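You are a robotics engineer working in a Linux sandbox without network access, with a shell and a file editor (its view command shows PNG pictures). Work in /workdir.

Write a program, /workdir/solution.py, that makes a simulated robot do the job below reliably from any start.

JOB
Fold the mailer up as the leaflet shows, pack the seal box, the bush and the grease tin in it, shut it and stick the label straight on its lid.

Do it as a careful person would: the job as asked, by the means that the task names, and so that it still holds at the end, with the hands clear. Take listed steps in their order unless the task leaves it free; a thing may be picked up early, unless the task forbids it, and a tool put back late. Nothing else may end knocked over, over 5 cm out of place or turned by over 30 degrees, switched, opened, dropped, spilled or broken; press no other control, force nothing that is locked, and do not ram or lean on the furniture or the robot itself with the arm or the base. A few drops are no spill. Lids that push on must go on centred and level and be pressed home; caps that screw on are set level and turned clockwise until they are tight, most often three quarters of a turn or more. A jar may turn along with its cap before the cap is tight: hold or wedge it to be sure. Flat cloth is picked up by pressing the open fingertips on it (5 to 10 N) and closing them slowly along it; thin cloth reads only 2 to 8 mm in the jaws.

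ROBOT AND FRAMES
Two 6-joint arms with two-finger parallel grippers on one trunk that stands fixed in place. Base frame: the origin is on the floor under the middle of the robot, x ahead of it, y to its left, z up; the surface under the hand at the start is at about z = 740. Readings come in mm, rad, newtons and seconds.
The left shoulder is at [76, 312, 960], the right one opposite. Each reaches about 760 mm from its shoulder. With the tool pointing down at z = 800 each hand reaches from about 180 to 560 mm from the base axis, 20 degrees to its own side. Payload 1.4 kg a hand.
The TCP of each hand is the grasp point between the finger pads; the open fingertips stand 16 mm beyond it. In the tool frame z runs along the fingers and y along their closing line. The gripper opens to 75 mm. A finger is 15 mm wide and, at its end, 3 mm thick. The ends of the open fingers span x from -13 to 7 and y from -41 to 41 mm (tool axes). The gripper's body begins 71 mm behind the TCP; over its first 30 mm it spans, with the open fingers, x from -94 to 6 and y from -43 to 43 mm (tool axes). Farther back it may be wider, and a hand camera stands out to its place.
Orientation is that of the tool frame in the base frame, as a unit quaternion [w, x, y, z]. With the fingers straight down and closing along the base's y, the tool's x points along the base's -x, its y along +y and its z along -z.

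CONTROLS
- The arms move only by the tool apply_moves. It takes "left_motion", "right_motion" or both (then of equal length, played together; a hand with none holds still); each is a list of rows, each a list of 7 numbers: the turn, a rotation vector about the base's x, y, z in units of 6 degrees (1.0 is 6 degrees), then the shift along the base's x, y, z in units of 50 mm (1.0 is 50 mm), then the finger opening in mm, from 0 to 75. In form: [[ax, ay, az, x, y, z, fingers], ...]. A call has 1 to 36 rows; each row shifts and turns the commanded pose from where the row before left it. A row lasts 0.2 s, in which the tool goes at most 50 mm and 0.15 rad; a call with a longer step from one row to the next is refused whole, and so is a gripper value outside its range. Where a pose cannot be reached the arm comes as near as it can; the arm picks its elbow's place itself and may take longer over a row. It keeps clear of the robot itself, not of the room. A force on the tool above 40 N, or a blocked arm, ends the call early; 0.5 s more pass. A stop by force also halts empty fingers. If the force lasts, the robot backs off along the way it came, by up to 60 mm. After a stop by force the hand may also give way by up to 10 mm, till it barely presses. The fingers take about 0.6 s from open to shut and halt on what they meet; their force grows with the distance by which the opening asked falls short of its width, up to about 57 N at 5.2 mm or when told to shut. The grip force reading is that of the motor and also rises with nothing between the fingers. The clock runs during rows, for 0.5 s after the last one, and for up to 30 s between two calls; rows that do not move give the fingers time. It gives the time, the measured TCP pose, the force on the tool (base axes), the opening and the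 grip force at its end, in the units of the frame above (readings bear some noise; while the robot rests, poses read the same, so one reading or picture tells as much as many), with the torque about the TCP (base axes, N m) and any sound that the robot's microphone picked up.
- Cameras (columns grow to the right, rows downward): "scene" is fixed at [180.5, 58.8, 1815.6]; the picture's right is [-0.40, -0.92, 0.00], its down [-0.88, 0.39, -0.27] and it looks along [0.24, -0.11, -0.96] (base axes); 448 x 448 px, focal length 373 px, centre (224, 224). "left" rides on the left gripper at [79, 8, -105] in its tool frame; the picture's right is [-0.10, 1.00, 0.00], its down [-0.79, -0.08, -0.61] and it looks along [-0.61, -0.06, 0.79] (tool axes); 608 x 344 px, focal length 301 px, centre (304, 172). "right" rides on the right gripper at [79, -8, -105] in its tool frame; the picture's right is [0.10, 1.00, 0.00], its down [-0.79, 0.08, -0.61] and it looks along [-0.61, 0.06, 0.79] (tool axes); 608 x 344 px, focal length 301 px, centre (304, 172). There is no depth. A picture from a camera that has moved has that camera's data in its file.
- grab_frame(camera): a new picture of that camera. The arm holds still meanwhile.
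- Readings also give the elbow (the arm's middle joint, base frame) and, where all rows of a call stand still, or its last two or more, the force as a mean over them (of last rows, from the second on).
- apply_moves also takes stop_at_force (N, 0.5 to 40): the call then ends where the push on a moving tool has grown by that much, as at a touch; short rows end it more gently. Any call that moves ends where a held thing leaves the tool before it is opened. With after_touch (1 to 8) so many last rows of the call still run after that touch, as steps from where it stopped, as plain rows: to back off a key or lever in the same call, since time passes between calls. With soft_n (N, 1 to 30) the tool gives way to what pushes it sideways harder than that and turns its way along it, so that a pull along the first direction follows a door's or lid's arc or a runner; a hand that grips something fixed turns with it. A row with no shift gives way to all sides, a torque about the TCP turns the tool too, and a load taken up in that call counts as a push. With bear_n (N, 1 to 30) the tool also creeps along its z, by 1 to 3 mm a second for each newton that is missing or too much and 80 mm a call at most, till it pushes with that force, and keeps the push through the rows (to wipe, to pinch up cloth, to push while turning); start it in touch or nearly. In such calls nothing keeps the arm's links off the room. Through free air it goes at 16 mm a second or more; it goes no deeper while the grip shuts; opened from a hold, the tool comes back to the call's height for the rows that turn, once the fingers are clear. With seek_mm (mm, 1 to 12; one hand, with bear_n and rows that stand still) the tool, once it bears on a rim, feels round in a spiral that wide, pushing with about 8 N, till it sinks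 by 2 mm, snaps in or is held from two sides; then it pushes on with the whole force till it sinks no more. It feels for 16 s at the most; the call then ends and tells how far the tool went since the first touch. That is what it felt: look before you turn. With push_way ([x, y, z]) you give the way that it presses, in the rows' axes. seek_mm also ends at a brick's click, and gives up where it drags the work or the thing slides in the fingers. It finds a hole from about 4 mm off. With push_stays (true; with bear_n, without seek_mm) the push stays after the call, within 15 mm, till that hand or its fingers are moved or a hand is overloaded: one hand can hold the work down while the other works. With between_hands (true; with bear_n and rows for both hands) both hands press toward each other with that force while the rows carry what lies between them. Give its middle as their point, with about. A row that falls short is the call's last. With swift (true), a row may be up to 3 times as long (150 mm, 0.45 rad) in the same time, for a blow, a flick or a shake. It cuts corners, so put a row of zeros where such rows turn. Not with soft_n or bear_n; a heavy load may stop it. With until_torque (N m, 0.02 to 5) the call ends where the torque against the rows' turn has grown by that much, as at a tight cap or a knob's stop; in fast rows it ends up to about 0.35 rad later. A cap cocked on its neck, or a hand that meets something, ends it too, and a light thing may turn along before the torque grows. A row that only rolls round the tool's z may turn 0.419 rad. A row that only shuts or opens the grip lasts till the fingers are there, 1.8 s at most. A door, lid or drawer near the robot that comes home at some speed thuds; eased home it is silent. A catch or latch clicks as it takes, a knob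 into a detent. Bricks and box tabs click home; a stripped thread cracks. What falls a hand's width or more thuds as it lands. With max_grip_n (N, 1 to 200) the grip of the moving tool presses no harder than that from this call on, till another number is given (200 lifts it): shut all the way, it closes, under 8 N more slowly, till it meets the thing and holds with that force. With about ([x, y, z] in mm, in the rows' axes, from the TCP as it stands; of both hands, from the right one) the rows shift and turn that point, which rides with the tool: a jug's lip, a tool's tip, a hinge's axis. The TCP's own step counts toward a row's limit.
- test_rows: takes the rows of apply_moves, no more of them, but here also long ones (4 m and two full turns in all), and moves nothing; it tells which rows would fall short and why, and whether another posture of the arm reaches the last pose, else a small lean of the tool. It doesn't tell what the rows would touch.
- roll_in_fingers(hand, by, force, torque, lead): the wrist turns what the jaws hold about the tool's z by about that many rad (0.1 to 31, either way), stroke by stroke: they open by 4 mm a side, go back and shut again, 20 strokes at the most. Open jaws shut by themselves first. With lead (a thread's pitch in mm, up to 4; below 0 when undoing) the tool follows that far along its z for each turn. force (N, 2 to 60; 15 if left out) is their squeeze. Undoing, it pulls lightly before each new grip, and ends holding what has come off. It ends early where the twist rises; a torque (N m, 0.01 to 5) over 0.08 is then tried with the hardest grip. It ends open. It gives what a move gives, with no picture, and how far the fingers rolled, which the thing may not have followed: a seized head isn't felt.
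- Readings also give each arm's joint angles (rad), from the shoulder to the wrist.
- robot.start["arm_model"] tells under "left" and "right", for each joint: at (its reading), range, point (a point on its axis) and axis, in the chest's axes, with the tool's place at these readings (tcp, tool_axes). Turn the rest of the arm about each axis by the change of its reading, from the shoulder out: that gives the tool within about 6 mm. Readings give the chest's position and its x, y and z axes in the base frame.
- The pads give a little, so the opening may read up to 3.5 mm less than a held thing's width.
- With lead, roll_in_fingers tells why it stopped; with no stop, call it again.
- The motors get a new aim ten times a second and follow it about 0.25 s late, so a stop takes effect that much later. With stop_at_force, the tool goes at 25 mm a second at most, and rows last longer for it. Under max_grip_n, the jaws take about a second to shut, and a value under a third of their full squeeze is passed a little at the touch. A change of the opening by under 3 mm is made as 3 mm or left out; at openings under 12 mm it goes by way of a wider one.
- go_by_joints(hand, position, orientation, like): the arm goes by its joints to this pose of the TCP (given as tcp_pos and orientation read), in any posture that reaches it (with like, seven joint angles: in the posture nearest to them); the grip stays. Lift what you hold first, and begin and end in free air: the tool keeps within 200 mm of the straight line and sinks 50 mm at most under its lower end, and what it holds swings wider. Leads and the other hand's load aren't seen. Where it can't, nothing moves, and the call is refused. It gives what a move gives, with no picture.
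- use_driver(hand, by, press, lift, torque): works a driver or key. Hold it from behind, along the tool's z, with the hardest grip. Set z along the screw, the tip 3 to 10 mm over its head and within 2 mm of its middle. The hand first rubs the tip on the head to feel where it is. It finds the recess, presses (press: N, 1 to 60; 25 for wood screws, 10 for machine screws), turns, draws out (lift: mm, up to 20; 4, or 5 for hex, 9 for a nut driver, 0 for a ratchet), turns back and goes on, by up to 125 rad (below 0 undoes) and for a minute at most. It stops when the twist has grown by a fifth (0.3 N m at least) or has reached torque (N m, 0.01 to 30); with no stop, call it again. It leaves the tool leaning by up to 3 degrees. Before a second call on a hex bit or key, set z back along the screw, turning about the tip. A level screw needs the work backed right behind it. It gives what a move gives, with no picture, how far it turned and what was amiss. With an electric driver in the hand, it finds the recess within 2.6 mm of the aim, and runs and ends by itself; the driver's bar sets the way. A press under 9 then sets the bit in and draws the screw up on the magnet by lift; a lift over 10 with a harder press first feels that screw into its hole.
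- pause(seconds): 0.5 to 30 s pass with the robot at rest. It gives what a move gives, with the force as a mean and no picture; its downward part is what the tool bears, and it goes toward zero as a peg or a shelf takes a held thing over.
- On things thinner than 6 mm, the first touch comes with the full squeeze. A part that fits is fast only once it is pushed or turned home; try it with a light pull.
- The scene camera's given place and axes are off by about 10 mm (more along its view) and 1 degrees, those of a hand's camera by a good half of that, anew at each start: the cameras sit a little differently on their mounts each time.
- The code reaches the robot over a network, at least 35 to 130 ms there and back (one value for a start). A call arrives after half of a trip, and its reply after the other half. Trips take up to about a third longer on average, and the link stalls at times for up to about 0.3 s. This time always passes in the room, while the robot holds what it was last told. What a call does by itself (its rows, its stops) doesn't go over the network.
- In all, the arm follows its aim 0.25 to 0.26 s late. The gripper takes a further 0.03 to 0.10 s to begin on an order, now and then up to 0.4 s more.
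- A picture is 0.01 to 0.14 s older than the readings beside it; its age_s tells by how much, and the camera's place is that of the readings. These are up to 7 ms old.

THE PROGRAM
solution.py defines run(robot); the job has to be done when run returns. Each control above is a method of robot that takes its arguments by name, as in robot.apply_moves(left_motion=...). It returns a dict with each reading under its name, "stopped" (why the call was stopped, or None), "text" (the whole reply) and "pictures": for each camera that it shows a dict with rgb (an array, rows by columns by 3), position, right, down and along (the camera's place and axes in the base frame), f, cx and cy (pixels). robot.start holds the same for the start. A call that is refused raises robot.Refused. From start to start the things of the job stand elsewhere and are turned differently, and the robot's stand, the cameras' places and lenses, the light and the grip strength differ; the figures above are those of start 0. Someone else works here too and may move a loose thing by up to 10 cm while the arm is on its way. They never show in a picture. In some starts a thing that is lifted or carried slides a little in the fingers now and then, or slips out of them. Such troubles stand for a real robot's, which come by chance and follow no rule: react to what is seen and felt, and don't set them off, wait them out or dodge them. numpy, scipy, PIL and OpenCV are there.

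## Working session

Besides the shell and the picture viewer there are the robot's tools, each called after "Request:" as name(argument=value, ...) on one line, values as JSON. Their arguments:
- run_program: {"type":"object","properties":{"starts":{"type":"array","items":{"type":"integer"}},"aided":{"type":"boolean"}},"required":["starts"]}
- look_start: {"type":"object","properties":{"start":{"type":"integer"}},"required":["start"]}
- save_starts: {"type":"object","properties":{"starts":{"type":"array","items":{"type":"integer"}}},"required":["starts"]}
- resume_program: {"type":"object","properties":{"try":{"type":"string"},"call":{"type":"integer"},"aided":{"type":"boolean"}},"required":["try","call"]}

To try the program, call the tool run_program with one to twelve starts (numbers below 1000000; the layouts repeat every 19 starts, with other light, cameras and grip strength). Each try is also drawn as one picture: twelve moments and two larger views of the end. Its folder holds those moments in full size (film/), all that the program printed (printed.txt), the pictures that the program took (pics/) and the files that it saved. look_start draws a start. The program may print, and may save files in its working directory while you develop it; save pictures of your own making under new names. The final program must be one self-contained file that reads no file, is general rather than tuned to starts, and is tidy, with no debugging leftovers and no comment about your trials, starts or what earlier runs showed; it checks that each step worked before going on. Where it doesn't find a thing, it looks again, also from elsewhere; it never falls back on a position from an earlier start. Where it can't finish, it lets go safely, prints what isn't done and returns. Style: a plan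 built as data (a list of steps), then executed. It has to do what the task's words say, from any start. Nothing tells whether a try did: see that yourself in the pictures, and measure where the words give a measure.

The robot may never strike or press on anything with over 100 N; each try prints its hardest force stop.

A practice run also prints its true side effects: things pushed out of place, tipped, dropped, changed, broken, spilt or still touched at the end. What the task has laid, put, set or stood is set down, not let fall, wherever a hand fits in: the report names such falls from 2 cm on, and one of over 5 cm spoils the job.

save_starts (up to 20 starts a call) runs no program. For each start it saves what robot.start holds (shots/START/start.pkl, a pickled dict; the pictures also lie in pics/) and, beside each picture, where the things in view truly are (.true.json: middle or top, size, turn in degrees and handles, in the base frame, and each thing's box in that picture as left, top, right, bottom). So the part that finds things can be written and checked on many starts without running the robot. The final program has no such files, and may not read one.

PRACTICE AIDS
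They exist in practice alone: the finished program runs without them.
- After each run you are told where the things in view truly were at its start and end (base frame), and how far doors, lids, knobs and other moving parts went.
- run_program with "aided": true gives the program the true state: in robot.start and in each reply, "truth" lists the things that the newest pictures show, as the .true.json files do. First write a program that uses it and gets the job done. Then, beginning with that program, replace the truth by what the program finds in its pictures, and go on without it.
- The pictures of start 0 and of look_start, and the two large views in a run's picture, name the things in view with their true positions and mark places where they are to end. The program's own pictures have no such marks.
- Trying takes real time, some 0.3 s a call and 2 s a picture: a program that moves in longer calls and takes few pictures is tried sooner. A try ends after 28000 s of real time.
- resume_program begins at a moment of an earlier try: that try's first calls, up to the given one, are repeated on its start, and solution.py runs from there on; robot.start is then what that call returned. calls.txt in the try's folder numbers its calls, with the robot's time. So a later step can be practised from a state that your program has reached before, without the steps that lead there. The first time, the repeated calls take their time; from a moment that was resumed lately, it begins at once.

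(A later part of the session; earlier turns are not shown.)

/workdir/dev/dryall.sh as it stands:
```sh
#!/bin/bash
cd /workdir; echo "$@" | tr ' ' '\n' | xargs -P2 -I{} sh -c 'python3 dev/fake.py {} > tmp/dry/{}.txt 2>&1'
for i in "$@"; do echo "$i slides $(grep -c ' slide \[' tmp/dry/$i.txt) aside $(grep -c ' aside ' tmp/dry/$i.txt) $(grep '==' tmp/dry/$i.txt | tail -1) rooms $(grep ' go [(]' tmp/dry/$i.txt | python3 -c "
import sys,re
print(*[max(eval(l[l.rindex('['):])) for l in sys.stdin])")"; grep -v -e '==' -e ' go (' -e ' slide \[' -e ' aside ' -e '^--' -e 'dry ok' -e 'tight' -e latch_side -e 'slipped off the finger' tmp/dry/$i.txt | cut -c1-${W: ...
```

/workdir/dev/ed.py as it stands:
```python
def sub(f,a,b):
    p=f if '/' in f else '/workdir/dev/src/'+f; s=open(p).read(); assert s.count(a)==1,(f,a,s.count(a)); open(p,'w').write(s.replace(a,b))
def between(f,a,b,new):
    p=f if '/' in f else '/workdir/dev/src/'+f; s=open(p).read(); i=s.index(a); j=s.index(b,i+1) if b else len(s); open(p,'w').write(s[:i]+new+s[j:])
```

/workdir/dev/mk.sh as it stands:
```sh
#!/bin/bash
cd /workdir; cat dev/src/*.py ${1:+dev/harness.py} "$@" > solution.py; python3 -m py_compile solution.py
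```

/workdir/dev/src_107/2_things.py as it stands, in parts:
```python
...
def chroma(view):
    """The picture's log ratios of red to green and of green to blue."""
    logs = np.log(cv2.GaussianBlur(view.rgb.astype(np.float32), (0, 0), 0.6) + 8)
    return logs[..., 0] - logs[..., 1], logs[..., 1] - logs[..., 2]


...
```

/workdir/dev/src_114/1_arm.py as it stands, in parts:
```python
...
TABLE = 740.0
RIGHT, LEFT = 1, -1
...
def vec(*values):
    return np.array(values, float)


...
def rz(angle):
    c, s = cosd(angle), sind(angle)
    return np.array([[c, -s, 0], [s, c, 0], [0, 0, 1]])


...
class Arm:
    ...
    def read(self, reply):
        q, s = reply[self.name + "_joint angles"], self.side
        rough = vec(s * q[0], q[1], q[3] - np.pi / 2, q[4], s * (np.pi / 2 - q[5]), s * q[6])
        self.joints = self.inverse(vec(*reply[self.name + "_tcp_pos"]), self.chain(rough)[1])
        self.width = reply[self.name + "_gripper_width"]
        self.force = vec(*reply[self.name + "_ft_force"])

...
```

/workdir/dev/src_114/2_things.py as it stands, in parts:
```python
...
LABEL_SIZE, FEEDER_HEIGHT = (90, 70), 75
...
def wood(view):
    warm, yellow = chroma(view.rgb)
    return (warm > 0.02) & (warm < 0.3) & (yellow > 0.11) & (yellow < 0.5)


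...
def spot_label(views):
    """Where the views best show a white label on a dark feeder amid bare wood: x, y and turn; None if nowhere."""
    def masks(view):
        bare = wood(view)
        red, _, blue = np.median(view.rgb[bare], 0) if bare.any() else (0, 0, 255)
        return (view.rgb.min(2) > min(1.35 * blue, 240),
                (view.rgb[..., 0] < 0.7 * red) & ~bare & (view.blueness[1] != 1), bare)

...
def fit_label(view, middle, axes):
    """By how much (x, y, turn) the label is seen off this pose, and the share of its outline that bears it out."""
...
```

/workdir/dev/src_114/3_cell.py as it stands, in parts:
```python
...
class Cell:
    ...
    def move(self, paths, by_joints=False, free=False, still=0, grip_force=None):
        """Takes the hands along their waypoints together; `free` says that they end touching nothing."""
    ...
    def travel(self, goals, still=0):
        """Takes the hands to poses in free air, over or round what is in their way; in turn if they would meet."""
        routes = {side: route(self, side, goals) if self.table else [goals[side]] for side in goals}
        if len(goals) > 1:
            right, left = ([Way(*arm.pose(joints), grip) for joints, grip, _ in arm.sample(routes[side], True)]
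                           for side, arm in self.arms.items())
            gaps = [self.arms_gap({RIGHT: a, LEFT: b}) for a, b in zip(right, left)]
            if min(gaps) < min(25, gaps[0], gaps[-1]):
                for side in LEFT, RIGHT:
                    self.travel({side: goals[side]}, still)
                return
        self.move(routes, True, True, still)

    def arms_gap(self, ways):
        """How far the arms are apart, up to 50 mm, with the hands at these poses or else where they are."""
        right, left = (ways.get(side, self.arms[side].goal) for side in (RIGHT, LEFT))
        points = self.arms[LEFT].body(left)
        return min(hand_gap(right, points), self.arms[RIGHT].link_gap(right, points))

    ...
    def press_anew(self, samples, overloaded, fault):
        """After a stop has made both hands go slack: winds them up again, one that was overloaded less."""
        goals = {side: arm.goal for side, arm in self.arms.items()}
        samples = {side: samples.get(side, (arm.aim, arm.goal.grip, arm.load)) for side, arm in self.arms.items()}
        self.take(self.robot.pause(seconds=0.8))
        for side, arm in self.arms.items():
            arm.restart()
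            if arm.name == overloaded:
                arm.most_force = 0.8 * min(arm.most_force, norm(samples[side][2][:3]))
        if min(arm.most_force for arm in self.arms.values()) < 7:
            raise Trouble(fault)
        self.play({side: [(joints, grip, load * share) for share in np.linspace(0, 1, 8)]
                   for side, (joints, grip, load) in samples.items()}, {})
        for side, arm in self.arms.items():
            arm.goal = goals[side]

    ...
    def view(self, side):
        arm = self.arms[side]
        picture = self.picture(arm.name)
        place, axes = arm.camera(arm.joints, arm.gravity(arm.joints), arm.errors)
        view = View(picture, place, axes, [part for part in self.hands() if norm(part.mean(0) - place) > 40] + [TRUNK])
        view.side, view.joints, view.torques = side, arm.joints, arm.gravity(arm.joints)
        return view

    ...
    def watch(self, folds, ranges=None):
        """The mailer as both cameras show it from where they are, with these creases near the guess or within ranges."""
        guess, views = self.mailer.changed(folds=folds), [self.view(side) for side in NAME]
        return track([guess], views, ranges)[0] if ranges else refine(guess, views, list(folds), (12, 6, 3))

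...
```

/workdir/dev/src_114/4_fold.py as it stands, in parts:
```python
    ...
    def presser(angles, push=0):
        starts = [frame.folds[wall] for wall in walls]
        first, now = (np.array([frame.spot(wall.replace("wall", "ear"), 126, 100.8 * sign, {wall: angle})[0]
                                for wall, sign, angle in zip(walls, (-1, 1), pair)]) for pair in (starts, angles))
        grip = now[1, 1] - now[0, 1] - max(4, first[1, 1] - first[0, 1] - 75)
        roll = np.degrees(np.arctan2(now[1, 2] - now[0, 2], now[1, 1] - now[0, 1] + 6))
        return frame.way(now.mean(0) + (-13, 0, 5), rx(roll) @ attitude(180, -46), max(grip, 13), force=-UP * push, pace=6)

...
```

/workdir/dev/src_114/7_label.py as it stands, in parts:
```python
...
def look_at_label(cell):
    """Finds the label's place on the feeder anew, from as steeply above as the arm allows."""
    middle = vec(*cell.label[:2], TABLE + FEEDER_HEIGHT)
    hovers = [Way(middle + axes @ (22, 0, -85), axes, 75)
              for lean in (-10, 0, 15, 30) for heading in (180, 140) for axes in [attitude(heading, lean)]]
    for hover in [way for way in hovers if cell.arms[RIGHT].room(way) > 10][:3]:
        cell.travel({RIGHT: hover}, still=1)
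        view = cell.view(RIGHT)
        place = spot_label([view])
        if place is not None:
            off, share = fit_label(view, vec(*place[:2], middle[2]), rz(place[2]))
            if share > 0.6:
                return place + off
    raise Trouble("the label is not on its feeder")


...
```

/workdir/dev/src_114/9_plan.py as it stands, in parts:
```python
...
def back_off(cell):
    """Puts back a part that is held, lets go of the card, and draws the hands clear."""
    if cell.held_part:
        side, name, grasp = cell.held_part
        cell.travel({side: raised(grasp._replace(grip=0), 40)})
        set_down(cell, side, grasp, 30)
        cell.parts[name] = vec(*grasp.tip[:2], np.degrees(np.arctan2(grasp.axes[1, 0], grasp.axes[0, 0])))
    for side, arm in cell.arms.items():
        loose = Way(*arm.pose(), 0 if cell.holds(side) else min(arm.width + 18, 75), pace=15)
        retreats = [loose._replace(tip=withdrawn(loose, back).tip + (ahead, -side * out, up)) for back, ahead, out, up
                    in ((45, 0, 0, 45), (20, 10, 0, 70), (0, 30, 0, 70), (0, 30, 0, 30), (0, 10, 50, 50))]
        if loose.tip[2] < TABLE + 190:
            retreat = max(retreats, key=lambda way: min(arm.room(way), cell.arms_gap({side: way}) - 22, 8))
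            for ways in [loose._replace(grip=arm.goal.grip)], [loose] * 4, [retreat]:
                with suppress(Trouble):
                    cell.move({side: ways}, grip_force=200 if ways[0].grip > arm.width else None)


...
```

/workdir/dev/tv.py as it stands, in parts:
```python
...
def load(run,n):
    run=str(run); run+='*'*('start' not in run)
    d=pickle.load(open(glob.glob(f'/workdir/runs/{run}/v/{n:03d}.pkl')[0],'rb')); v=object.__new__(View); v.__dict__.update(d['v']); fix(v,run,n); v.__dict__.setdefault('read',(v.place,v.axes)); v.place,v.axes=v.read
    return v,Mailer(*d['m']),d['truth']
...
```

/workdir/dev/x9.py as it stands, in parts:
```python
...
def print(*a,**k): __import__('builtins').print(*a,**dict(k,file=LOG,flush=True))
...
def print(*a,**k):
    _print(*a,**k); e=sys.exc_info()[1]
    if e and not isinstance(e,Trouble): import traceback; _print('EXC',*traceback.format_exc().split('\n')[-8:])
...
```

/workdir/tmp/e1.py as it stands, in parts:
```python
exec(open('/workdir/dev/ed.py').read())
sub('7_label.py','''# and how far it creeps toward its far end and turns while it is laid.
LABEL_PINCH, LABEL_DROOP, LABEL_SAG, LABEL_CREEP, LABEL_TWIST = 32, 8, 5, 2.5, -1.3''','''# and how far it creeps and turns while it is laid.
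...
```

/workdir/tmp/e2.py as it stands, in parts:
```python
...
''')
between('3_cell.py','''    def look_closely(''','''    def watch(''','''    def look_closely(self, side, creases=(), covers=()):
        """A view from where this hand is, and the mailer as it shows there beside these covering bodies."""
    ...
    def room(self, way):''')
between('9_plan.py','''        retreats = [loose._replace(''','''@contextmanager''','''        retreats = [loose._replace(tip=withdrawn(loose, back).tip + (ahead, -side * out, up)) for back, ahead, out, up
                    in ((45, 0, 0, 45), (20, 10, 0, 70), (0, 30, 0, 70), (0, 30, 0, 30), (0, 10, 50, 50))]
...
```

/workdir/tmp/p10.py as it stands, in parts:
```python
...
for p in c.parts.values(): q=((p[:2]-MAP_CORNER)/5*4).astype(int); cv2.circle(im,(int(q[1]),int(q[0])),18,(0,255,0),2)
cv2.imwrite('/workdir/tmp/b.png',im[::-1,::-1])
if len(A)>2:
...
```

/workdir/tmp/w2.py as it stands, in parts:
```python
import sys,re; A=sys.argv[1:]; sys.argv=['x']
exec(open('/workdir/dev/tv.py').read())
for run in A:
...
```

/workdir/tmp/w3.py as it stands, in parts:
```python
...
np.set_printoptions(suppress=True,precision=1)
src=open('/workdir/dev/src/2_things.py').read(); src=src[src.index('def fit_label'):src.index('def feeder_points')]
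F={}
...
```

```bash
cd /workdir; python3 - <<'E'
exec(open('dev/ed.py').read())
between('4_fold.py','    folds = {name: angle for name, angle in cell.mailer.folds.items() if name.endswith(("ear", "lid"))} | dict(zip(walls, told))','ROLL_ATTITUDES','''    folds = {name: angle for name, angle in cell.mailer.folds.items() if name.endswith(("ear", "lid"))}
    for _ in range(6):
        found = cell.watch(folds | dict.fromkeys(walls, 88)).folds
        folds, seen = {name: found[name] for name in folds}, vec(*(found[wall] for wall in walls))
        if 84 < seen.min() and seen.max() < 87.5:
            break
        told += np.clip(0.8 * (86 - seen), -4, 5)
        cell.move({side: [presser(told, force)]}, still=1)


''')
E
sed -n '/^def press_ears/,/^UNLATCHED/p' dev/src/4_fold.py | tail -22; cat dev/ed.py; V='^=.*ok|ready|^off| go \(|aim|aside|click|detour|watch| slide | at \[(?!.*BAD)|lid fit|tight . look home 0' W=260 dev/lg.py 114 126:700 | head -30; dev/tc.sh 114 126 718 745 | cut -c1-200
```

```text
    above = presser([frame.folds[wall] for wall in walls])
    cell.travel({side: raised(above, 70)})
    cell.move({side: [raised(above, 25, 20)]}, free=True, still=1)
    frame = cell.aim(side, walls)
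    start, told = vec(*(frame.folds[wall] for wall in walls)), vec(84.5, 84.5)
    cell.move({side: [raised(presser(start), 8, 6)]}, free=True)
    cell.move({side: [presser(start)] + [presser(angles, force) for angles in np.linspace(start, told, 8)]})
    if arm.shortfall()[2] > 18:
        raise Trouble("the fingers have missed the ears")
    folds = {name: angle for name, angle in cell.mailer.folds.items() if name.endswith(("ear", "lid"))}
    for _ in range(6):
        found = cell.watch(folds | dict.fromkeys(walls, 88)).folds
        folds, seen = {name: found[name] for name in folds}, vec(*(found[wall] for wall in walls))
        if 84 < seen.min() and seen.max() < 87.5:
            break
        told += np.clip(0.8 * (86 - seen), -4, 5)
        cell.move({side: [presser(told, force)]}, still=1)


ROLL_ATTITUDES = [(20, -90, 10, -55), (90, -90, 20, -42), (135, -90, 28, -25), (180, -90, 28, -8), (240, -90, 28, 0)]
UNLATCHED = {"outer wall": 52, "wall top": 42, "inner wall": 62}
def sub(f,a,b):
    p=f if '/' in f else '/workdir/dev/src/'+f; s=open(p).read(); assert s.count(a)==1,(f,a,s.count(a)); open(p,'w').write(s.replace(a,b))
def between(f,a,b,new):
    p=f if '/' in f else '/workdir/dev/src/'+f; s=open(p).read(); i=s.index(a); j=s.index(b,i+1) if b else len(s); open(p,'w').write(s[:i]+new+s[j:])
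#### 126 
713 label fit [2 -1 0] 0.97
722 label fit [2 1 0] 0.75
!! 726 [stopped in row 2 (left hand): force on tool passed its limit at 40 N
raised in [press_anew:1074, play:1061, move:1022, lay_label:2153]
lay label on lid: stopped in row 2 (left hand): force on tool passed its limit at 40 N
!! 734 [left hand (row 8: arm would meet other arm; short by 4 mm and 0.017 rad), right forearm leant on something, up to 4 N]
raised in [play:1060, move:1022, travel:1039, travel:1037]
lay label on lid: an arm fell short
!! 737 [right hand (row 1: arm would meet other arm; short by 11 mm and 0 rad)]
raised in [play:1060, move:1022, back_off:2492, recovering:2502]
!! 738 [left hand (row 1: arm would meet other arm; short by 4.0 mm and 0.017 rad), right hand (row 1: arm would m
raised in [play:1060, move:1022, travel:1039, home:1119]
lay label on lid: an arm fell short
!! 741 [right hand (row 1: arm would meet other arm; short by 15 mm and 0 rad)]
raised in [play:1060, move:1022, back_off:2492, recovering:2502]
!! 742 [left hand (row 1: arm would meet other arm; short by 5.0 mm and 0.017 rad), right hand (row 1: arm would m
raised in [play:1060, move:1022, travel:1039, home:1119]
lay label on lid: an arm fell short
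!! 745 [right hand (row 1: arm would meet other arm; short by 15 mm and 0 rad)]
raised in [play:1060, move:1022, back_off:2492, recovering:2502]
raised in [attempt:2534]
Stopped: it is not to be seen how try to lay label on lid went
!! 748 [right hand (row 1: arm would meet other arm; short by 15 mm and 0 rad)]
raised in [play:1060, move:1022, back_off:2492, run:2566]
!! 749 [right hand (row 1: arm would meet other arm; short by 40 mm and 0.087 rad)]
raised in [play:1060, move:1022, travel:1039, park:1193]
718 take_label:11 R at 388 -25 136 err 0 0 1 F 1 -2 0 w 0 g 31
719 travel:11 R at 25 -15 154 err -1 1 -1 F -2 1 1 w 0 g 30
720 lay_label:12 R at 27 -16 128 err 0 -1 1 F -1 0 0 w 0 g 30
721 travel:11 L at -66 72 148 err 1 -1 1 F 0 0 1 w 75 g 0
723 lay_label:15 R at 27 -15 124 err 1 0 -1 F 3 -2 0 w 0 g 31
724 lay_label:16 R at 20 -30 72 err 0 2 7 F -3 3 -3 w 0 g 30
725 lay_label:17 L at 20 24 64 err 0 2 2 cmd 0 0 -7 F 2 2 -12 w 22 g 0
726 lay_label:21 R at 21 -29 73 err 7 19 -57 F 1 0 0 w 16 g 0
726 lay_label:21 l at 22 25 66 err 2 3 4 cmd 0 0 -7 F -1 0 0 w 22 g 0
728 back_off:15 R at 21 -30 73 err 0 0 0 F 0 0 0 w 0 g 56
728 back_off:15 l at 23 26 67 err 1 1 1 cmd 0 0 -7 F 0 0 0 w 22 g 0
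729 back_off:15 R at 22 -26 80 err 1 3 7 F 0 0 -2 w 33 g 0
729 back_off:15 l at 23 26 67 err 1 1 1 cmd 0 0 -7 F 0 0 1 w 22 g 0
730 back_off:15 R at 9 -67 138 err 1 -1 -3 F 1 -2 0 w 33 g 0
730 back_off:15 l at 23 26 67 err 1 1 1 cmd 0 0 -7 F -1 0 0 w 22 g 0
731 back_off:15 L at 24 25 67 err 0 -1 0 F -1 0 1 w 22 g 0
732 back_off:15 L at 23 25 67 err 0 -1 -1 F 0 0 0 w 40 g 0
733 back_off:15 L at -3 22 146 err -3 -3 -5 F -2 -2 1 w 40 g 0
734 travel:11 L at -118 -88 214 err 0 4 -1 F 0 -2 0 w 74 g 0
735 back_off:15 R at 7 -69 136 err -1 -1 -1 F 1 0 0 w 33 g 0
736 back_off:15 R at 7 -69 135 err -1 -1 -3 F 0 -1 0 w 51 g 0
737 back_off:15 R at 11 -70 134 err -47 -1 -54 F 1 0 0 w 51 g 0
738 travel:11 R at 11 -70 134 err -170 22 -81 F 1 0 1 w 51 g 0
738 travel:11 L at -118 -88 214 err 1 4 -1 F 0 -1 0 w 74 g 0
739 back_off:15 R at 11 -70 134 err 0 0 0 F 0 -1 0 w 51 g 0
740 back_off:15 R at 11 -70 134 err 0 0 1 F -1 1 0 w 69 g 0
741 back_off:15 R at 11 -70 134 err -51 1 -49 F 0 1 0 w 69 g 0
742 travel:11 R at 11 -70 134 err -170 22 -81 F -1 0 1 w 69 g 0
742 travel:11 L at -118 -88 214 err 1 4 -1 F 0 -1 -1 w 74 g 0
743 back_off:15 R at 11 -70 134 err 0 0 0 F -1 0 0 w 69 g 0
744 back_off:15 R at 11 -70 134 err 0 0 0 F 2 -1 0 w 75 g 0
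745 back_off:15 R at 11 -70 134 err -51 2 -50 F 1 -1 0 w 75 g 0
```

```bash
cd /workdir; python3 - <<'E'
exec(open('dev/ed.py').read())
sub('3_cell.py',"                for side in LEFT, RIGHT:\n","                for side in sorted((LEFT, RIGHT), key=lambda side: -self.arms_gap({side: goals[side]})):\n")
sub('3_cell.py',"self.arms.values()) < 7:","self.arms.values()) < 4.2:")
sub('9_plan.py',"if loose.tip[2] < TABLE + 190:","if loose.tip[2] < TABLE + 190 or cell.arms_gap({}) < 30:")
E
V='^=.*ok|ready|^off| go \(|aim|aside|click|detour|watch| at \[(?!.*BAD)|tight . look home 0' W=200 dev/lg.py 114 124:690 | head -40;  V='^=.*ok|ready|^off| go \(|aim|aside|click|detour|watch| slide | at \[(?!.*BAD)|lid fit|label fit|tight . look home 0' W=200 dev/lg.py 114 128 117 125 | head -50
```

```text
#### 124 
707 lid fit [1 1 0] [0 0 -1] [322 395]
707 label fit [0 0 0] 0.0
=707 t=1341 lay label on lid FAILED
raised in [look_at_label:2087, take_label:2093, bring_label:2169]
lay label on lid: label is not on its feeder
731 lid fit [1 1 0] [0 0 -1] [312 389]
731 label fit [0 0 0] 0.0
=731 t=1382 lay label on lid FAILED
739 label fit [1 -1 -1] 0.97
748 lid fit [0 1 0] [0 0 -1] [151 214]
748 label fit [4 -1 1] 0.58
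764 lid fit [2 0 0] [0 0 -1] [317 394]
764 label fit [-2 4 -1] 1.0
784 lid fit [1 1 0] [0 0 -1] [312 385]
784 label fit [-2 4 -1] 1.0
#### 128 
!! 77 [stopped in row 1 (left hand): force on tool passed its limit at 40 N
raised in [press_anew:1074, play:1061, move:1022, lift:1926]
bend back wall up: stopped in row 1 (left hand): force on tool passed its limit at 40 N
=88 t=154 bend back wall up FAILED
=226 t=456 bend front wall further FAILED
!! 541 [stopped in row 1 (left hand): force on tool passed its limit at 40 N
raised in [press_anew:1074, play:1061, move:1022, lift:1926]
pack bush: stopped in row 1 (left hand): force on tool passed its limit at 40 N
=552 t=1040 pack bush FAILED
!! 559 [stopped in row 4 (left hand): held thing left tool
#### 117 
=198 t=423 bend front wall further FAILED
!! 557 [stopped in row 5 (left hand): held thing left tool
=571 t=1125 pack bush FAILED
raised in [lead_lid:1815, shut_lid:1826]
shut lid: finger has slipped off tuck flap
=731 t=1434 shut lid FAILED
#### 125 
!! 634 [stopped in row 2 (left hand): held thing left tool
raised in [lead_lid:1815, shut_lid:1826]
shut lid: finger has slipped off tuck flap
=655 t=1288 shut lid FAILED
```

```bash
cd /workdir; grep -n -B1 -A14 'shut the lid ok' runs/114_start124/log.txt | cut -c1-170; ls runs/114_start124/v | awk -F_ '$1>=683 && $1<=740' | grep png | tr '\n' ' '; grep -n -A32 '^def spot_label' dev/src/2_things.py; sed -n '/^def lift/,/^def set_down/p' dev/src/6_pack.py; dev/tc.sh 114 128 72 80; dev/tc.sh 114 128 536 543
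```

```text
112-   683 at [437  86 -79] err [-1.6 -0.1 -0.5] share 0.89 fw=89/89 bw=91/90 l=91/85 tf=-99/88 
113:== call 683 t=1294 shut the lid ok
114-   684 go () [36]
115-   raised in ['look_at_label:2087', 'take_label:2093', 'bring_label:2169', 'attempt:2525', 'attempt:2737', 'carry_out:2549']
116-lay the label on the lid: the label is not on its feeder
117-   707 lid fit [ 0.6  0.8 -0.4] [-0.  -0.  -0.9] [322. 395.]
118-   707 label fit [0. 0. 0.] 0.0
119-== call 707 t=1341 lay the label on the lid FAILED
120-   708 go () [35]
121-   raised in ['look_at_label:2087', 'take_label:2093', 'bring_label:2169', 'attempt:2525', 'attempt:2737', 'carry_out:2549']
122-lay the label on the lid: the label is not on its feeder
123-   731 lid fit [ 1.4  0.8 -0.2] [-0.1 -0.  -1. ] [312. 389.]
124-   731 label fit [0. 0. 0.] 0.0
125-== call 731 t=1382 lay the label on the lid FAILED
126-   732 go () [35]
127-   739 label fit [ 0.6 -0.8 -1.4] 0.97
683_scene.png 687_right.png 689_right.png 691_right.png 699_right.png 700_left.png 702_right.png 703_left.png 704_scene.png 707_left.png 711_right.png 713_right.png 715_right.png 723_right.png 724_left.png 726_right.png 727_left.png 728_scene.png 731_left.png 735_right.png 737_right.png 739_right.png 85:def spot_label(views):
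86-    """Where the views best show a white label on a dark feeder amid bare wood: x, y and turn; None if nowhere."""
87-    def masks(view):
88-        bare = wood(view)
89-        red, _, blue = np.median(view.rgb[bare], 0) if bare.any() else (0, 0, 255)
90-        return (view.rgb.min(2) > min(1.35 * blue, 240),
91-                (view.rgb[..., 0] < 0.7 * red) & ~bare & (view.blueness[1] != 1), bare)
92-
93-    plans = np.array([[from_above(view, mask, FEEDER_HEIGHT)[::4, ::4].copy() for mask in masks(view)] for view in views])
94-    shares, found = np.nansum(plans, 0) / (np.isfinite(plans).sum(0) + 0.2), []
95-    for turn in range(-145, -34, 5):
96-        u, v = np.moveaxis((np.indices((81, 81)).T - 40) * 4 @ rz(turn)[:2, :2], 2, 0)
97-        label = (abs(u) < 35) & (abs(v) < 45)
98-        zones = label, (abs(u) < 55) & (abs(v - 38) < 55) & ~label, abs(np.hypot(u, v - 30) - 115) < 10
99-        merit = np.prod([cv2.filter2D(share, -1, zone / zone.sum()) for share, zone in zip(shares, zones)], 0)
100-        _, best, _, spot = cv2.minMaxLoc(merit)
101-        found.append((best, *(MAP_CORNER + 4 * vec(*spot)), turn))
102-    merit, *place = max(found)
103-    return vec(*place) if merit > 0.1 else None
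104-
105-
106-def fit_label(view, middle, axes):
107-    """By how much (x, y, turn) the label is seen off this pose, and the share of its outline that bears it out."""
108-    unprinted = cv2.morphologyEx(view.rgb, cv2.MORPH_CLOSE, disc(7)) + 8.0
109-    white, tint = np.where(view.hidden, np.nan, unprinted.min(2)), np.log(unprinted[..., 0] / unprinted[..., 2])
110-    half = vec(*LABEL_SIZE[::-1], 0) / 2
111-    normals = np.repeat([(1, 0, 0), (0, 1, 0), (-1, 0, 0), (0, -1, 0)], 16, 0)
112-    tangents = np.cross(UP, normals)
113-    rim = (normals + tangents * np.tile(np.linspace(-0.85, 0.85, 16), 4)[:, None]) * half
114-    within = view.project(middle + 0.6 * rim @ axes.T)
115-    neutral = abs(tint - np.nanmedian(np.r_[sample(tint, within), 0]).clip(-0.25, 0.25)) < 0.15
116-    paper = white > np.where(neutral, 0.5, 0.75) * np.nanpercentile(np.r_[sample(white, within), 100], 80)
117-    x = np.zeros(3)
def lift(cell, name, side, pose):
    """Grips a part and lifts it a little. Tells whether it has come along."""
    place, (heading, lean, tilt) = cell.parts[name], pose
    grasp = grasp_at(name, place, heading + wrap(place[2] - heading, 180) * (name == "seal box"), lean, tilt)
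    cell.move({side: [raised(grasp, 30, 20)]}, free=True)
    cell.move({side: [raised(grasp, 28), grasp]}, still=1)
    cell.move({side: [grasp._replace(grip=0)]}, still=8, grip_force=PARTS[name].force)
    cell.held_part = side, name, grasp
    if cell.grips(side, name):
        cell.move({side: [raised(grasp._replace(grip=0), 35, 12)]}, free=True)
    if not cell.grips(side, name):
        putting_back = [grasp._replace(grip=0)] + [grasp] * 4
        cell.move({side: putting_back * cell.clamps(side, 4) + [withdrawn(grasp, 45)]}, grip_force=200)
    return bool(cell.held_part)


def pick(cell, name, leans, tilts=(0,)):
    """Takes a part off the table. Returns the hand with its heading, lean and tilt, or None if there is no room."""
    missed = []
    for _ in range(8):
        choice = choose_grasp(cell, name, leans, tilts, missed)
        if choice is None:
            return None
        cell.park(-choice[0])
        if look_at_part(cell, name, *choice):
            if lift(cell, name, *choice):
                del cell.parts[name]
                return choice
            missed.append(choice)
    raise Trouble(f"the {name} is not to be got hold of")


def set_down(cell, side, way, height):
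72 travel:11 R at 283 2 190 err 0 -1 0 F 0 -1 0 w 0 g 44
73 travel:11 L at -232 98 88 err -1 0 0 F 0 -1 0 w 50 g 0
75 lift:4 L at -231 99 37 err -1 1 1 F 1 -2 0 w 50 g 0
76 lift:5 L at -231 99 7 err -1 2 1 F -1 0 -1 w 50 g 0
77 lift:6 L at -230 98 6 err -1 1 0 F 1 0 1 w 26 g 1
79 back_off:15 L at -230 98 6 err 0 0 0 F 0 0 0 w 48 g 0
80 back_off:15 L at -230 98 6 err 0 0 0 F -1 0 0 w 44 g 0
536 travel:11 R at 446 -175 190 err 1 1 0 F 0 -2 0 w 0 g 45
537 travel:11 L at -435 -192 88 err -1 0 0 F -1 1 0 w 49 g 0
539 lift:4 L at -435 -193 37 err 0 0 1 F 0 0 1 w 49 g 0
540 lift:5 L at -435 -192 6 err 0 0 0 F 0 0 0 w 49 g 0
541 lift:6 L at -436 -189 6 err -2 4 0 F 0 -1 0 w 31 g 0
543 back_off:15 L at -436 -190 6 err 0 -1 0 F 0 -1 -1 w 48 g 0
```

```bash
cd /workdir; cd runs/114_start124/v; python3 ../../../dev/crop.py 2 0.8 0 0 608 344 687_right.png 689_right.png 691_right.png 739_right.png; cd /workdir; cat > tmp/s9.py <<'E'
import sys; A=sys.argv[1:]; sys.argv=['x']
exec(open('/workdir/dev/tv.py').read())
import inspect
src=open('/workdir/dev/src/2_things.py').read(); i=src.index('def spot_label'); j=src.index('def fit_label')
exec(src[i:j].replace("return vec(*place) if merit > 0.1 else None","return merit,vec(*place),masks"))
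for n in 687,689,691,739:
    v,m,T=load('114_start124',n); merit,p,masks=spot_label([v]); print(n,round(merit,3),p,T['label']['centre'],T['label']['yaw'],fit_label(v,vec(*p[:2],TABLE+FEEDER_HEIGHT),rz(p[2])),np.median(v.rgb[wood(v)],0))
    if n==687: cv2.imwrite('tmp/b.png',np.dstack(masks(v)).astype(np.uint8)*255)
E
OMP_NUM_THREADS=1 python3 tmp/s9.py; sed -n 1,40p dev/src/2_things.py
```

```text
687 0.037 [ 416. -324.  -65.] [434.0, -323.0, 815.0] -68.0 (array([15.1,  7.3, -1.3]), np.float64(0.96875)) [254. 233. 193.]
689 0.051 [ 448. -316.  -80.] [434.0, -323.0, 815.0] -68.0 (array([-15.3,  -0.9,  14. ]), np.float64(0.96875)) [248. 225. 183.]
691 0.044 [ 432. -316.  -65.] [434.0, -323.0, 815.0] -68.0 (array([-0.6, -0.5, -1.4]), np.float64(0.953125)) [253. 231. 191.]
739 0.157 [ 432. -316.  -65.] [434.0, -323.0, 815.0] -68.0 (array([ 0.6, -0.8, -1.4]), np.float64(0.96875)) [247. 224. 186.]


# ---------------------------------------------------------------- the parts, the label and the table

# A part: the test for its colour, the height and size of what has that colour, its width in the jaws,
# and its place in the mailer with the hand's lean there.
Part = namedtuple("Part", "colour height size width force place lean")
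PARTS = {
    "seal box": Part(lambda warm, yellow: (warm < -0.05) & (yellow < -0.16), 17, (59, 28), 46, 8, (37, 4), 36),
    "grease tin": Part(lambda warm, yellow: (warm < -0.2) & (yellow > 0.2), 15, (48, 47), 47, 13, (-38, 18), 39),
    "bush": Part(lambda warm, yellow: (warm > -0.08) & (yellow > 0.44), 7.5, (37, 33), 26, 15, (-11, -24), 20),
}
LABEL_SIZE, FEEDER_HEIGHT = (90, 70), 75
MAP_CORNER, MAP_SIZE = vec(100, -700), (750, 1400)


def wood(view):
    warm, yellow = chroma(view.rgb)
    return (warm > 0.02) & (warm < 0.3) & (yellow > 0.11) & (yellow < 0.5)


def from_above(view, image, height):
    """An image of this view laid on a level plane, at 1 px per mm with x to the right; nan where it is not seen."""
    lens = np.array([[view.focal, 0, view.centre[0]], [0, view.focal, view.centre[1]], [0, 0, 1]])
    plane = np.c_[np.eye(3)[:, :2], vec(*MAP_CORNER, TABLE + height) - view.place]
    steep = view.rays(np.indices(image.shape)[::-1].reshape(2, -1).T)[:, 2].reshape(image.shape) < -0.3
    return cv2.warpPerspective(np.where(steep & ~view.hidden, image, np.nan).astype(np.float32), lens @ view.axes.T @ plane,
                               MAP_SIZE, flags=cv2.INTER_LINEAR | cv2.WARP_INVERSE_MAP, borderValue=np.nan)


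def disc(size):
    return cv2.getStructuringElement(cv2.MORPH_ELLIPSE, (size, size))


def opened(mask, size):
    return cv2.morphologyEx(mask.astype(np.uint8), cv2.MORPH_OPEN, disc(size))


def patches(plan, size):
    """The wholly seen patches of a mask from above, holes filled and spurs cut off: middle, heading and sides."""
```

View /workdir/tmp/a.png

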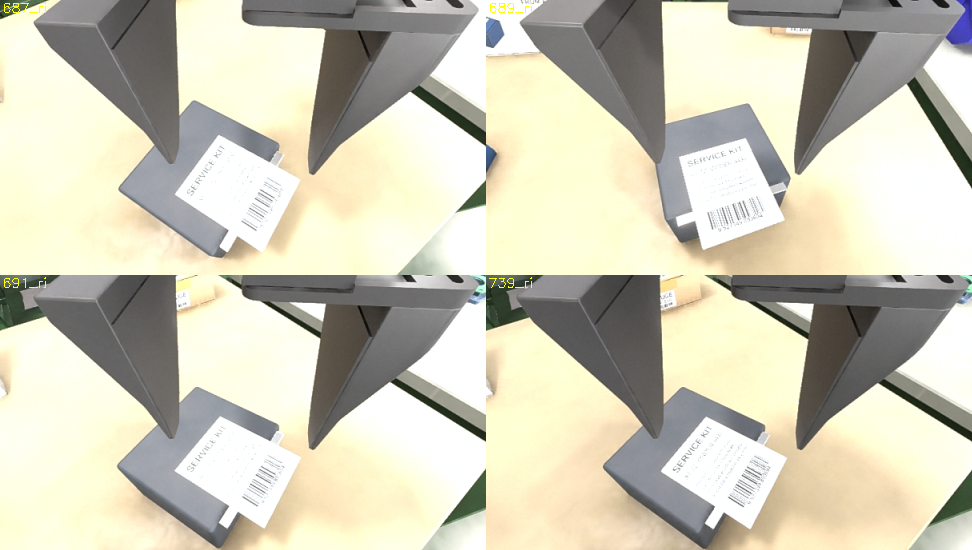

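View /workdir/tmp/b.png

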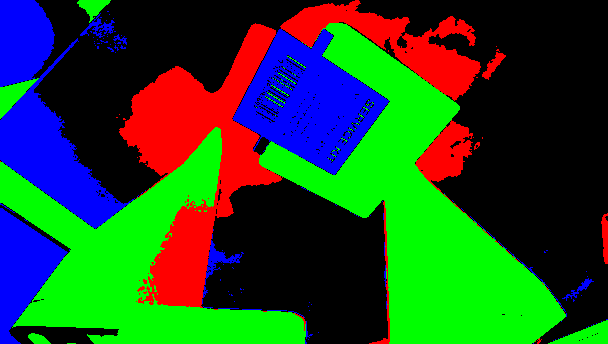

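```bash
cd /workdir; grep -n -A22 '^def chroma\|^def white_balance' dev/src/2_see.py | head -70; sed -n 40,84p dev/src/2_things.py; sed -n '/^class Table/,$p' dev/src/2_things.py; grep -n 'wood(' dev/src/*.py
```

```text
7:def chroma(rgb):
8-    """A picture's log ratios of red to green and of green to blue."""
9-    logs = np.log(cv2.GaussianBlur(rgb.astype(np.float32), (0, 0), 0.6) + 8)
10-    return logs[..., 0] - logs[..., 1], logs[..., 1] - logs[..., 2]
11-
12-
13:def white_balance(rgb):
14-    """The gains that take out a camera's colour cast, judged by the tints that fill its picture."""
15-    small = cv2.resize(rgb, None, fx=0.25, fy=0.25, interpolation=cv2.INTER_AREA)
16-    tints = KDTree(np.stack(chroma(small), -1)[small.max(2) < 245])
17-    casts = vec(*product(np.arange(-0.25, 0.25, 0.01), repeat=2))
18-    counts = sum(tints.query_ball_point(casts[:, None] + TINTS, reach, return_length=True) for reach in (0.015, 0.04))
19-    warm, yellow = casts[np.sqrt(counts).sum(1).argmax()]
20-    gains = np.exp([-warm, 0, yellow])
21-    return gains / gains.min()
22-
23-
24-def outward(project, points, tangents, normals):
25-    """Pixel positions of edge points and the unit normals there that point the way of `normals`."""
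26-    pixels = project(points)
27-    across = unit((project(points + tangents) - pixels)[:, ::-1] * (1, -1))
28-    return pixels, across * np.sign(((project(points + normals) - pixels) * across).sum(1))[:, None]
29-
30-
31-def sample(image, pixels, order=1):
32-    return map_coordinates(image, [pixels[..., 1], pixels[..., 0]], order=order, cval=np.nan, output=float)
33-
34-
35-def find_edges(image, inside, pixels, normals, reach):
    """The wholly seen patches of a mask from above, holes filled and spurs cut off: middle, heading and sides."""
    def outlines(mask):
        found = cv2.findContours(mask, cv2.RETR_LIST, cv2.CHAIN_APPROX_NONE)[0]
        return [outline for outline in found if 0.3 < -cv2.contourArea(outline, True) / np.prod(size) < 2]

    mask = cv2.morphologyEx((plan > 0.5).astype(np.uint8), cv2.MORPH_CLOSE, disc(5))
    mask = cv2.drawContours(np.zeros_like(mask), outlines(mask), -1, 1, cv2.FILLED)
    mask = opened(mask, size[1] // 7 * 2 + 1)
    unseen = cv2.dilate(np.isnan(plan).astype(np.uint8), disc(5))
    for outline in outlines(mask):
        if unseen[outline[:, 0, 1], outline[:, 0, 0]].mean() < 0.05:
            _, sides, angle = cv2.minAreaRect(outline)
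            moments = cv2.moments(cv2.convexHull(outline))
            yield (MAP_CORNER + vec(moments["m10"], moments["m01"]) / moments["m00"],
                   angle + 90 * (sides[1] > sides[0]), vec(max(sides), min(sides)) + 0.5)


def ring(middle, radius):
    angles = np.arange(0, 360, 10)
    return middle[:2] + radius * np.c_[cosd(angles), sind(angles)]


def spot_part(name, views, possible=lambda middle: True):
    """Where a part lies, by the view that shows it best: x, y and the heading of its long side; None if none does."""
    part, found = PARTS[name], []
    for view in views:
        ground = from_above(view, wood(view) | (view.blueness[1] == 1), part.height)
        for middle, heading, sides in patches(from_above(view, part.colour(*chroma(view.rgb)), part.height), part.size):
            around = sample(ground, ring(middle, part.size[0] / 2 + 20) - MAP_CORNER, 0)
            misfit, sight = np.abs(sides / part.size - 1).max(), np.r_[middle, TABLE] - view.place
            if misfit < 0.33 and np.nansum(around) > 0.4 * np.isfinite(around).sum() + 1 and possible(middle):
                found.append((norm(sight) ** 2 / -sight[2] * (0.15 + misfit), vec(*middle, heading)))
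    return min(found, key=lambda entry: entry[0])[1] if found else None


def area_inside(name, mailer, view):
    """How many square mm of a part's top the view shows within the open mailer, where the light is bluer."""
    part, (warm, yellow) = PARTS[name], chroma(view.rgb)
    pale = (abs(warm) < 0.2) & (abs(yellow + 0.07) < 0.18) & (view.rgb.min(2) > 60) & (view.blueness[1] == 0)
    mask = pale if name == "seal box" else part.colour(warm, yellow + 0.18 * (warm < -0.2))
    points = block(np.arange(-78, 79, 2), np.arange(-48, 49, 2), (CARD + part.height,)) @ mailer.axes.T + mailer.origin
    points = points[mailer.depth(view.place, unit(points - view.place)) > norm(points - view.place)]
    return 4 * np.nansum(sample(opened(mask, 2), view.project(points), 0))


class Table:
    """What is fixed about the work: the table's front edge, all that stands on it, and the robot's trunk."""

    GRID = 5

    def __init__(self, views, loose, label):
        """Maps where the views show no bare wood, but for the `loose` points, which belong to the job's things."""
        plan = reduce(np.fmax, (from_above(view, wood(view), 0) for view in views))
        bare = opened(plan > 0.5, 15) > 0
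        covered = np.zeros(bare.shape, np.uint8)
        for point in (loose - MAP_CORNER).astype(int).tolist():
            cv2.circle(covered, point, 22, 1, cv2.FILLED)
        lines = np.arange(250, MAP_SIZE[1] - 250)
        first = bare[lines].argmax(1)
        edge = (np.c_[first, lines] + MAP_CORNER)[bare[lines, first] & (covered[lines, first] == 0)]
        self.edge = least_squares(lambda line: np.polyval(line, edge[:, 1]) - edge[:, 0], (0, np.median(edge[:, 0])),
                                  loss="cauchy", f_scale=5).x
        inward = self.behind_edge(np.indices(MAP_SIZE).T + MAP_CORNER)
        taken = opened(np.isfinite(plan) & ~bare & (covered == 0) & (inward > 10), 25)
        depth = cv2.distanceTransform(taken, cv2.DIST_L2, 5)[::self.GRID, ::self.GRID].T
        heights = np.arange(0, 300, self.GRID)
        solid = heights < np.maximum(1.5 * depth, (depth > 0) * (FEEDER_HEIGHT + 2))[..., None]
        self.shape = np.array(solid.shape)
        for zone in TRUNK_ZONES:
            solid[tuple(slice(low, high + 1) for low, high in self.cells(zone))] = True
        solid[self.cells(feeder_points(label, -LABEL_SIZE[0] / 2))] = True
        self.gaps = (distance_transform_edt(~solid) * self.GRID).clip(0, 99).astype(np.uint8)

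    def cells(self, points):
        cells = ((points - (*MAP_CORNER, TABLE)) / self.GRID + 0.5).clip(0, self.shape - 1).astype(int)
        return tuple(np.moveaxis(cells, -1, 0))

    def gap(self, points):
        """How far the nearest of these points stays from all that is fixed."""
        return self.gaps[self.cells(points)].min(-1).astype(float)

    def behind_edge(self, points):
        return points[..., 0] - np.polyval(self.edge, points[..., 1])


dev/src/2_things.py:17:def wood(view):
dev/src/2_things.py:66:        ground = from_above(view, wood(view) | (view.blueness[1] == 1), part.height)
dev/src/2_things.py:88:        bare = wood(view)
dev/src/2_things.py:144:        plan = reduce(np.fmax, (from_above(view, wood(view), 0) for view in views))
```

```bash
cd /workdir; python3 - <<'E'
exec(open('dev/ed.py').read())
sub('2_things.py','''    warm, yellow = chroma(view.rgb)
    return (warm > 0.02) & (warm < 0.3) & (yellow > 0.11) & (yellow < 0.5)
''','''    """Where a view shows the bare table, which pales where it is overexposed."""
    (warm, yellow), glare = chroma(view.rgb), view.rgb > 250
    return ((warm > 0.02) | glare[..., 0]) & (warm < 0.3) & (yellow > 0.11 - 0.04 * glare[..., 1]) & (yellow < 0.5)
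''')
sub('7_label.py','''        place = spot_label([view])
        if place is not None:
            off, share = fit_label(view, vec(*place[:2], middle[2]), rz(place[2]))
            if share > 0.6:
                return place + off
''','''        for place in spot_label([view]), cell.label:
            if place is not None:
                off, share = fit_label(view, vec(*place[:2], middle[2]), rz(place[2]))
                if share > 0.6:
                    return place + off
''')
E
cat dev/L.py; cat > tmp/s9.py <<'E'
import sys,re; A=sys.argv[1:]; sys.argv=['x']
exec(open('/workdir/dev/tv.py').read())
src=open('/workdir/dev/src/2_things.py').read(); i=src.index('def spot_label'); j=src.index('def fit_label')
exec(src[i:j].replace("return vec(*place) if merit > 0.1 else None","return merit,vec(*place),masks"))
jobs=[('114_start124',n) for n in(687,689,691)]
for d in sorted(glob.glob('runs/11[24]_start*')):
    m=re.search(r'(\d+) label fit',open(d+'/log.txt').read())
    if m: jobs.append((d[5:],int(m[1])))
for r,n in jobs:
    v,m,T=load(r,n)
    if 'label' not in T: continue
    merit,p,masks=spot_label([v]); o,s=fit_label(v,vec(*p[:2],TABLE+FEEDER_HEIGHT),rz(p[2])); print(r,n,round(merit,2),p+o-(*T['label']['centre'][:2],T['label']['yaw']),round(s,2),(v.rgb[...,1]>250).mean().round(2))
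E
OMP_NUM_THREADS=1 python3 tmp/s9.py
```

```text
import glob,pickle,json,time,sys
for f in sorted(glob.glob('/workdir/dev/src/*.py')): exec(compile(open(f).read(),f,'exec'))
np.set_printoptions(precision=1,suppress=True,linewidth=200)
def start(i): return pickle.load(open(f'/workdir/shots/{i}/start.pkl','rb'))
def truth(i):
    tr={}
    for c in('left','right','scene'):
        for t in json.load(open(f'/workdir/shots/{i}/pics/000_{c}.true.json'))['things']: tr[t['name']]=t
    return tr
def sheet(T,cols,out='/workdir/tmp/a.png',scale=1):
    T=[cv2.resize(t,None,fx=scale,fy=scale,interpolation=cv2.INTER_AREA if scale<1 else cv2.INTER_CUBIC) for t in T]
    h=max(t.shape[0] for t in T); w=max(t.shape[1] for t in T); S=np.zeros((h*-(-len(T)//cols),w*min(cols,len(T)),3),'u1')
    for k,t in enumerate(T): S[h*(k//cols):,w*(k%cols):][:t.shape[0],:t.shape[1]]=t
    cv2.imwrite(out,S[...,::-1])
114_start124 687 0.23 [-2.9  6.3  1.7] 0.97 0.55
114_start124 689 0.26 [-1.3  6.1  2. ] 0.97 0.54
114_start124 691 0.2 [-2.6  6.5  1.6] 0.95 0.5
112_start100 711 0.36 [-10.8  -5.8   0.7] 0.98 0.0
112_start101 785 0.24 [-1.7  7.4  1.4] 0.98 0.06
112_start108 748 0.33 [13.4  6.   1.8] 0.98 0.06
112_start111 764 0.21 [ 7.1 -4.4  0.3] 0.98 0.04
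112_start112 712 0.2 [-13.5 -15.7  -2.3] 0.98 0.01
112_start94 750 0.23 [-5.9 -4.  -0.4] 0.97 0.0
112_start95 728 0.19 [  2.  -11.6  -1.2] 0.94 0.01
112_start96 695 0.27 [ 0.7 -7.8 -0.7] 0.98 0.02
112_start97 676 0.3 [  3.1 -10.1  -0.4] 0.98 0.06
112_start98 821 0.31 [-5.6 -4.6  0.3] 1.0 0.02
112_start99 669 0.36 [10.2 12.7  1.5] 0.98 0.06
114_start117 790 0.27 [-7.2 -3.8 -0.2] 0.98 0.01
114_start120 760 0.24 [-1.1  6.1  1.1] 0.98 0.03
114_start121 774 0.27 [ 5.2 -4.7  0.1] 0.98 0.07
114_start122 752 0.23 [-7.3 -9.7 -1.6] 0.98 0.0
114_start123 679 0.34 [-10.  -10.   -0.4] 0.98 0.0
114_start124 707 0.02 [-193.9  371.1   18.6] 0.23 0.01
114_start125 714 0.28 [-9.2 -6.8 -0.5] 1.0 0.05
114_start126 713 0.22 [-10.3  -2.4   0.1] 0.97 0.06
114_start127 706 0.28 [14.8  7.8  1.8] 0.98 0.01
114_start128 729 0.23 [ 6.4 -0.2  0.2] 0.98 0.04
114_start129 701 0.3 [3.9 3.  0.8] 0.98 0.0
```

```bash
cd /workdir; dev/mk.sh dev/x9.py; OMP_NUM_THREADS=1 FAST=1 N=4 dev/dryall.sh 12 17 2>&1 | tail -12 | cut -c1-200; rm -rf dev/src_119; cp -r dev/src dev/src_119; df -h /workdir | tail -1
```

```text
12 slides 5 aside 3 == call 540 t=1050 press the label on straight ok rooms 45 21 32 32 32 21 11 43 44 36 32 27 34 51 74 74 75 16 26 22 24 10 26
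17 slides 8 aside 3 == call 568 t=1107 press the label on straight ok rooms 26 16 28 30 29 18 34 31 44 29 23 23 30 60 70 65 65 29 31 30 35 45 29
/dev/vda        252G   27G   55G  33% /
```

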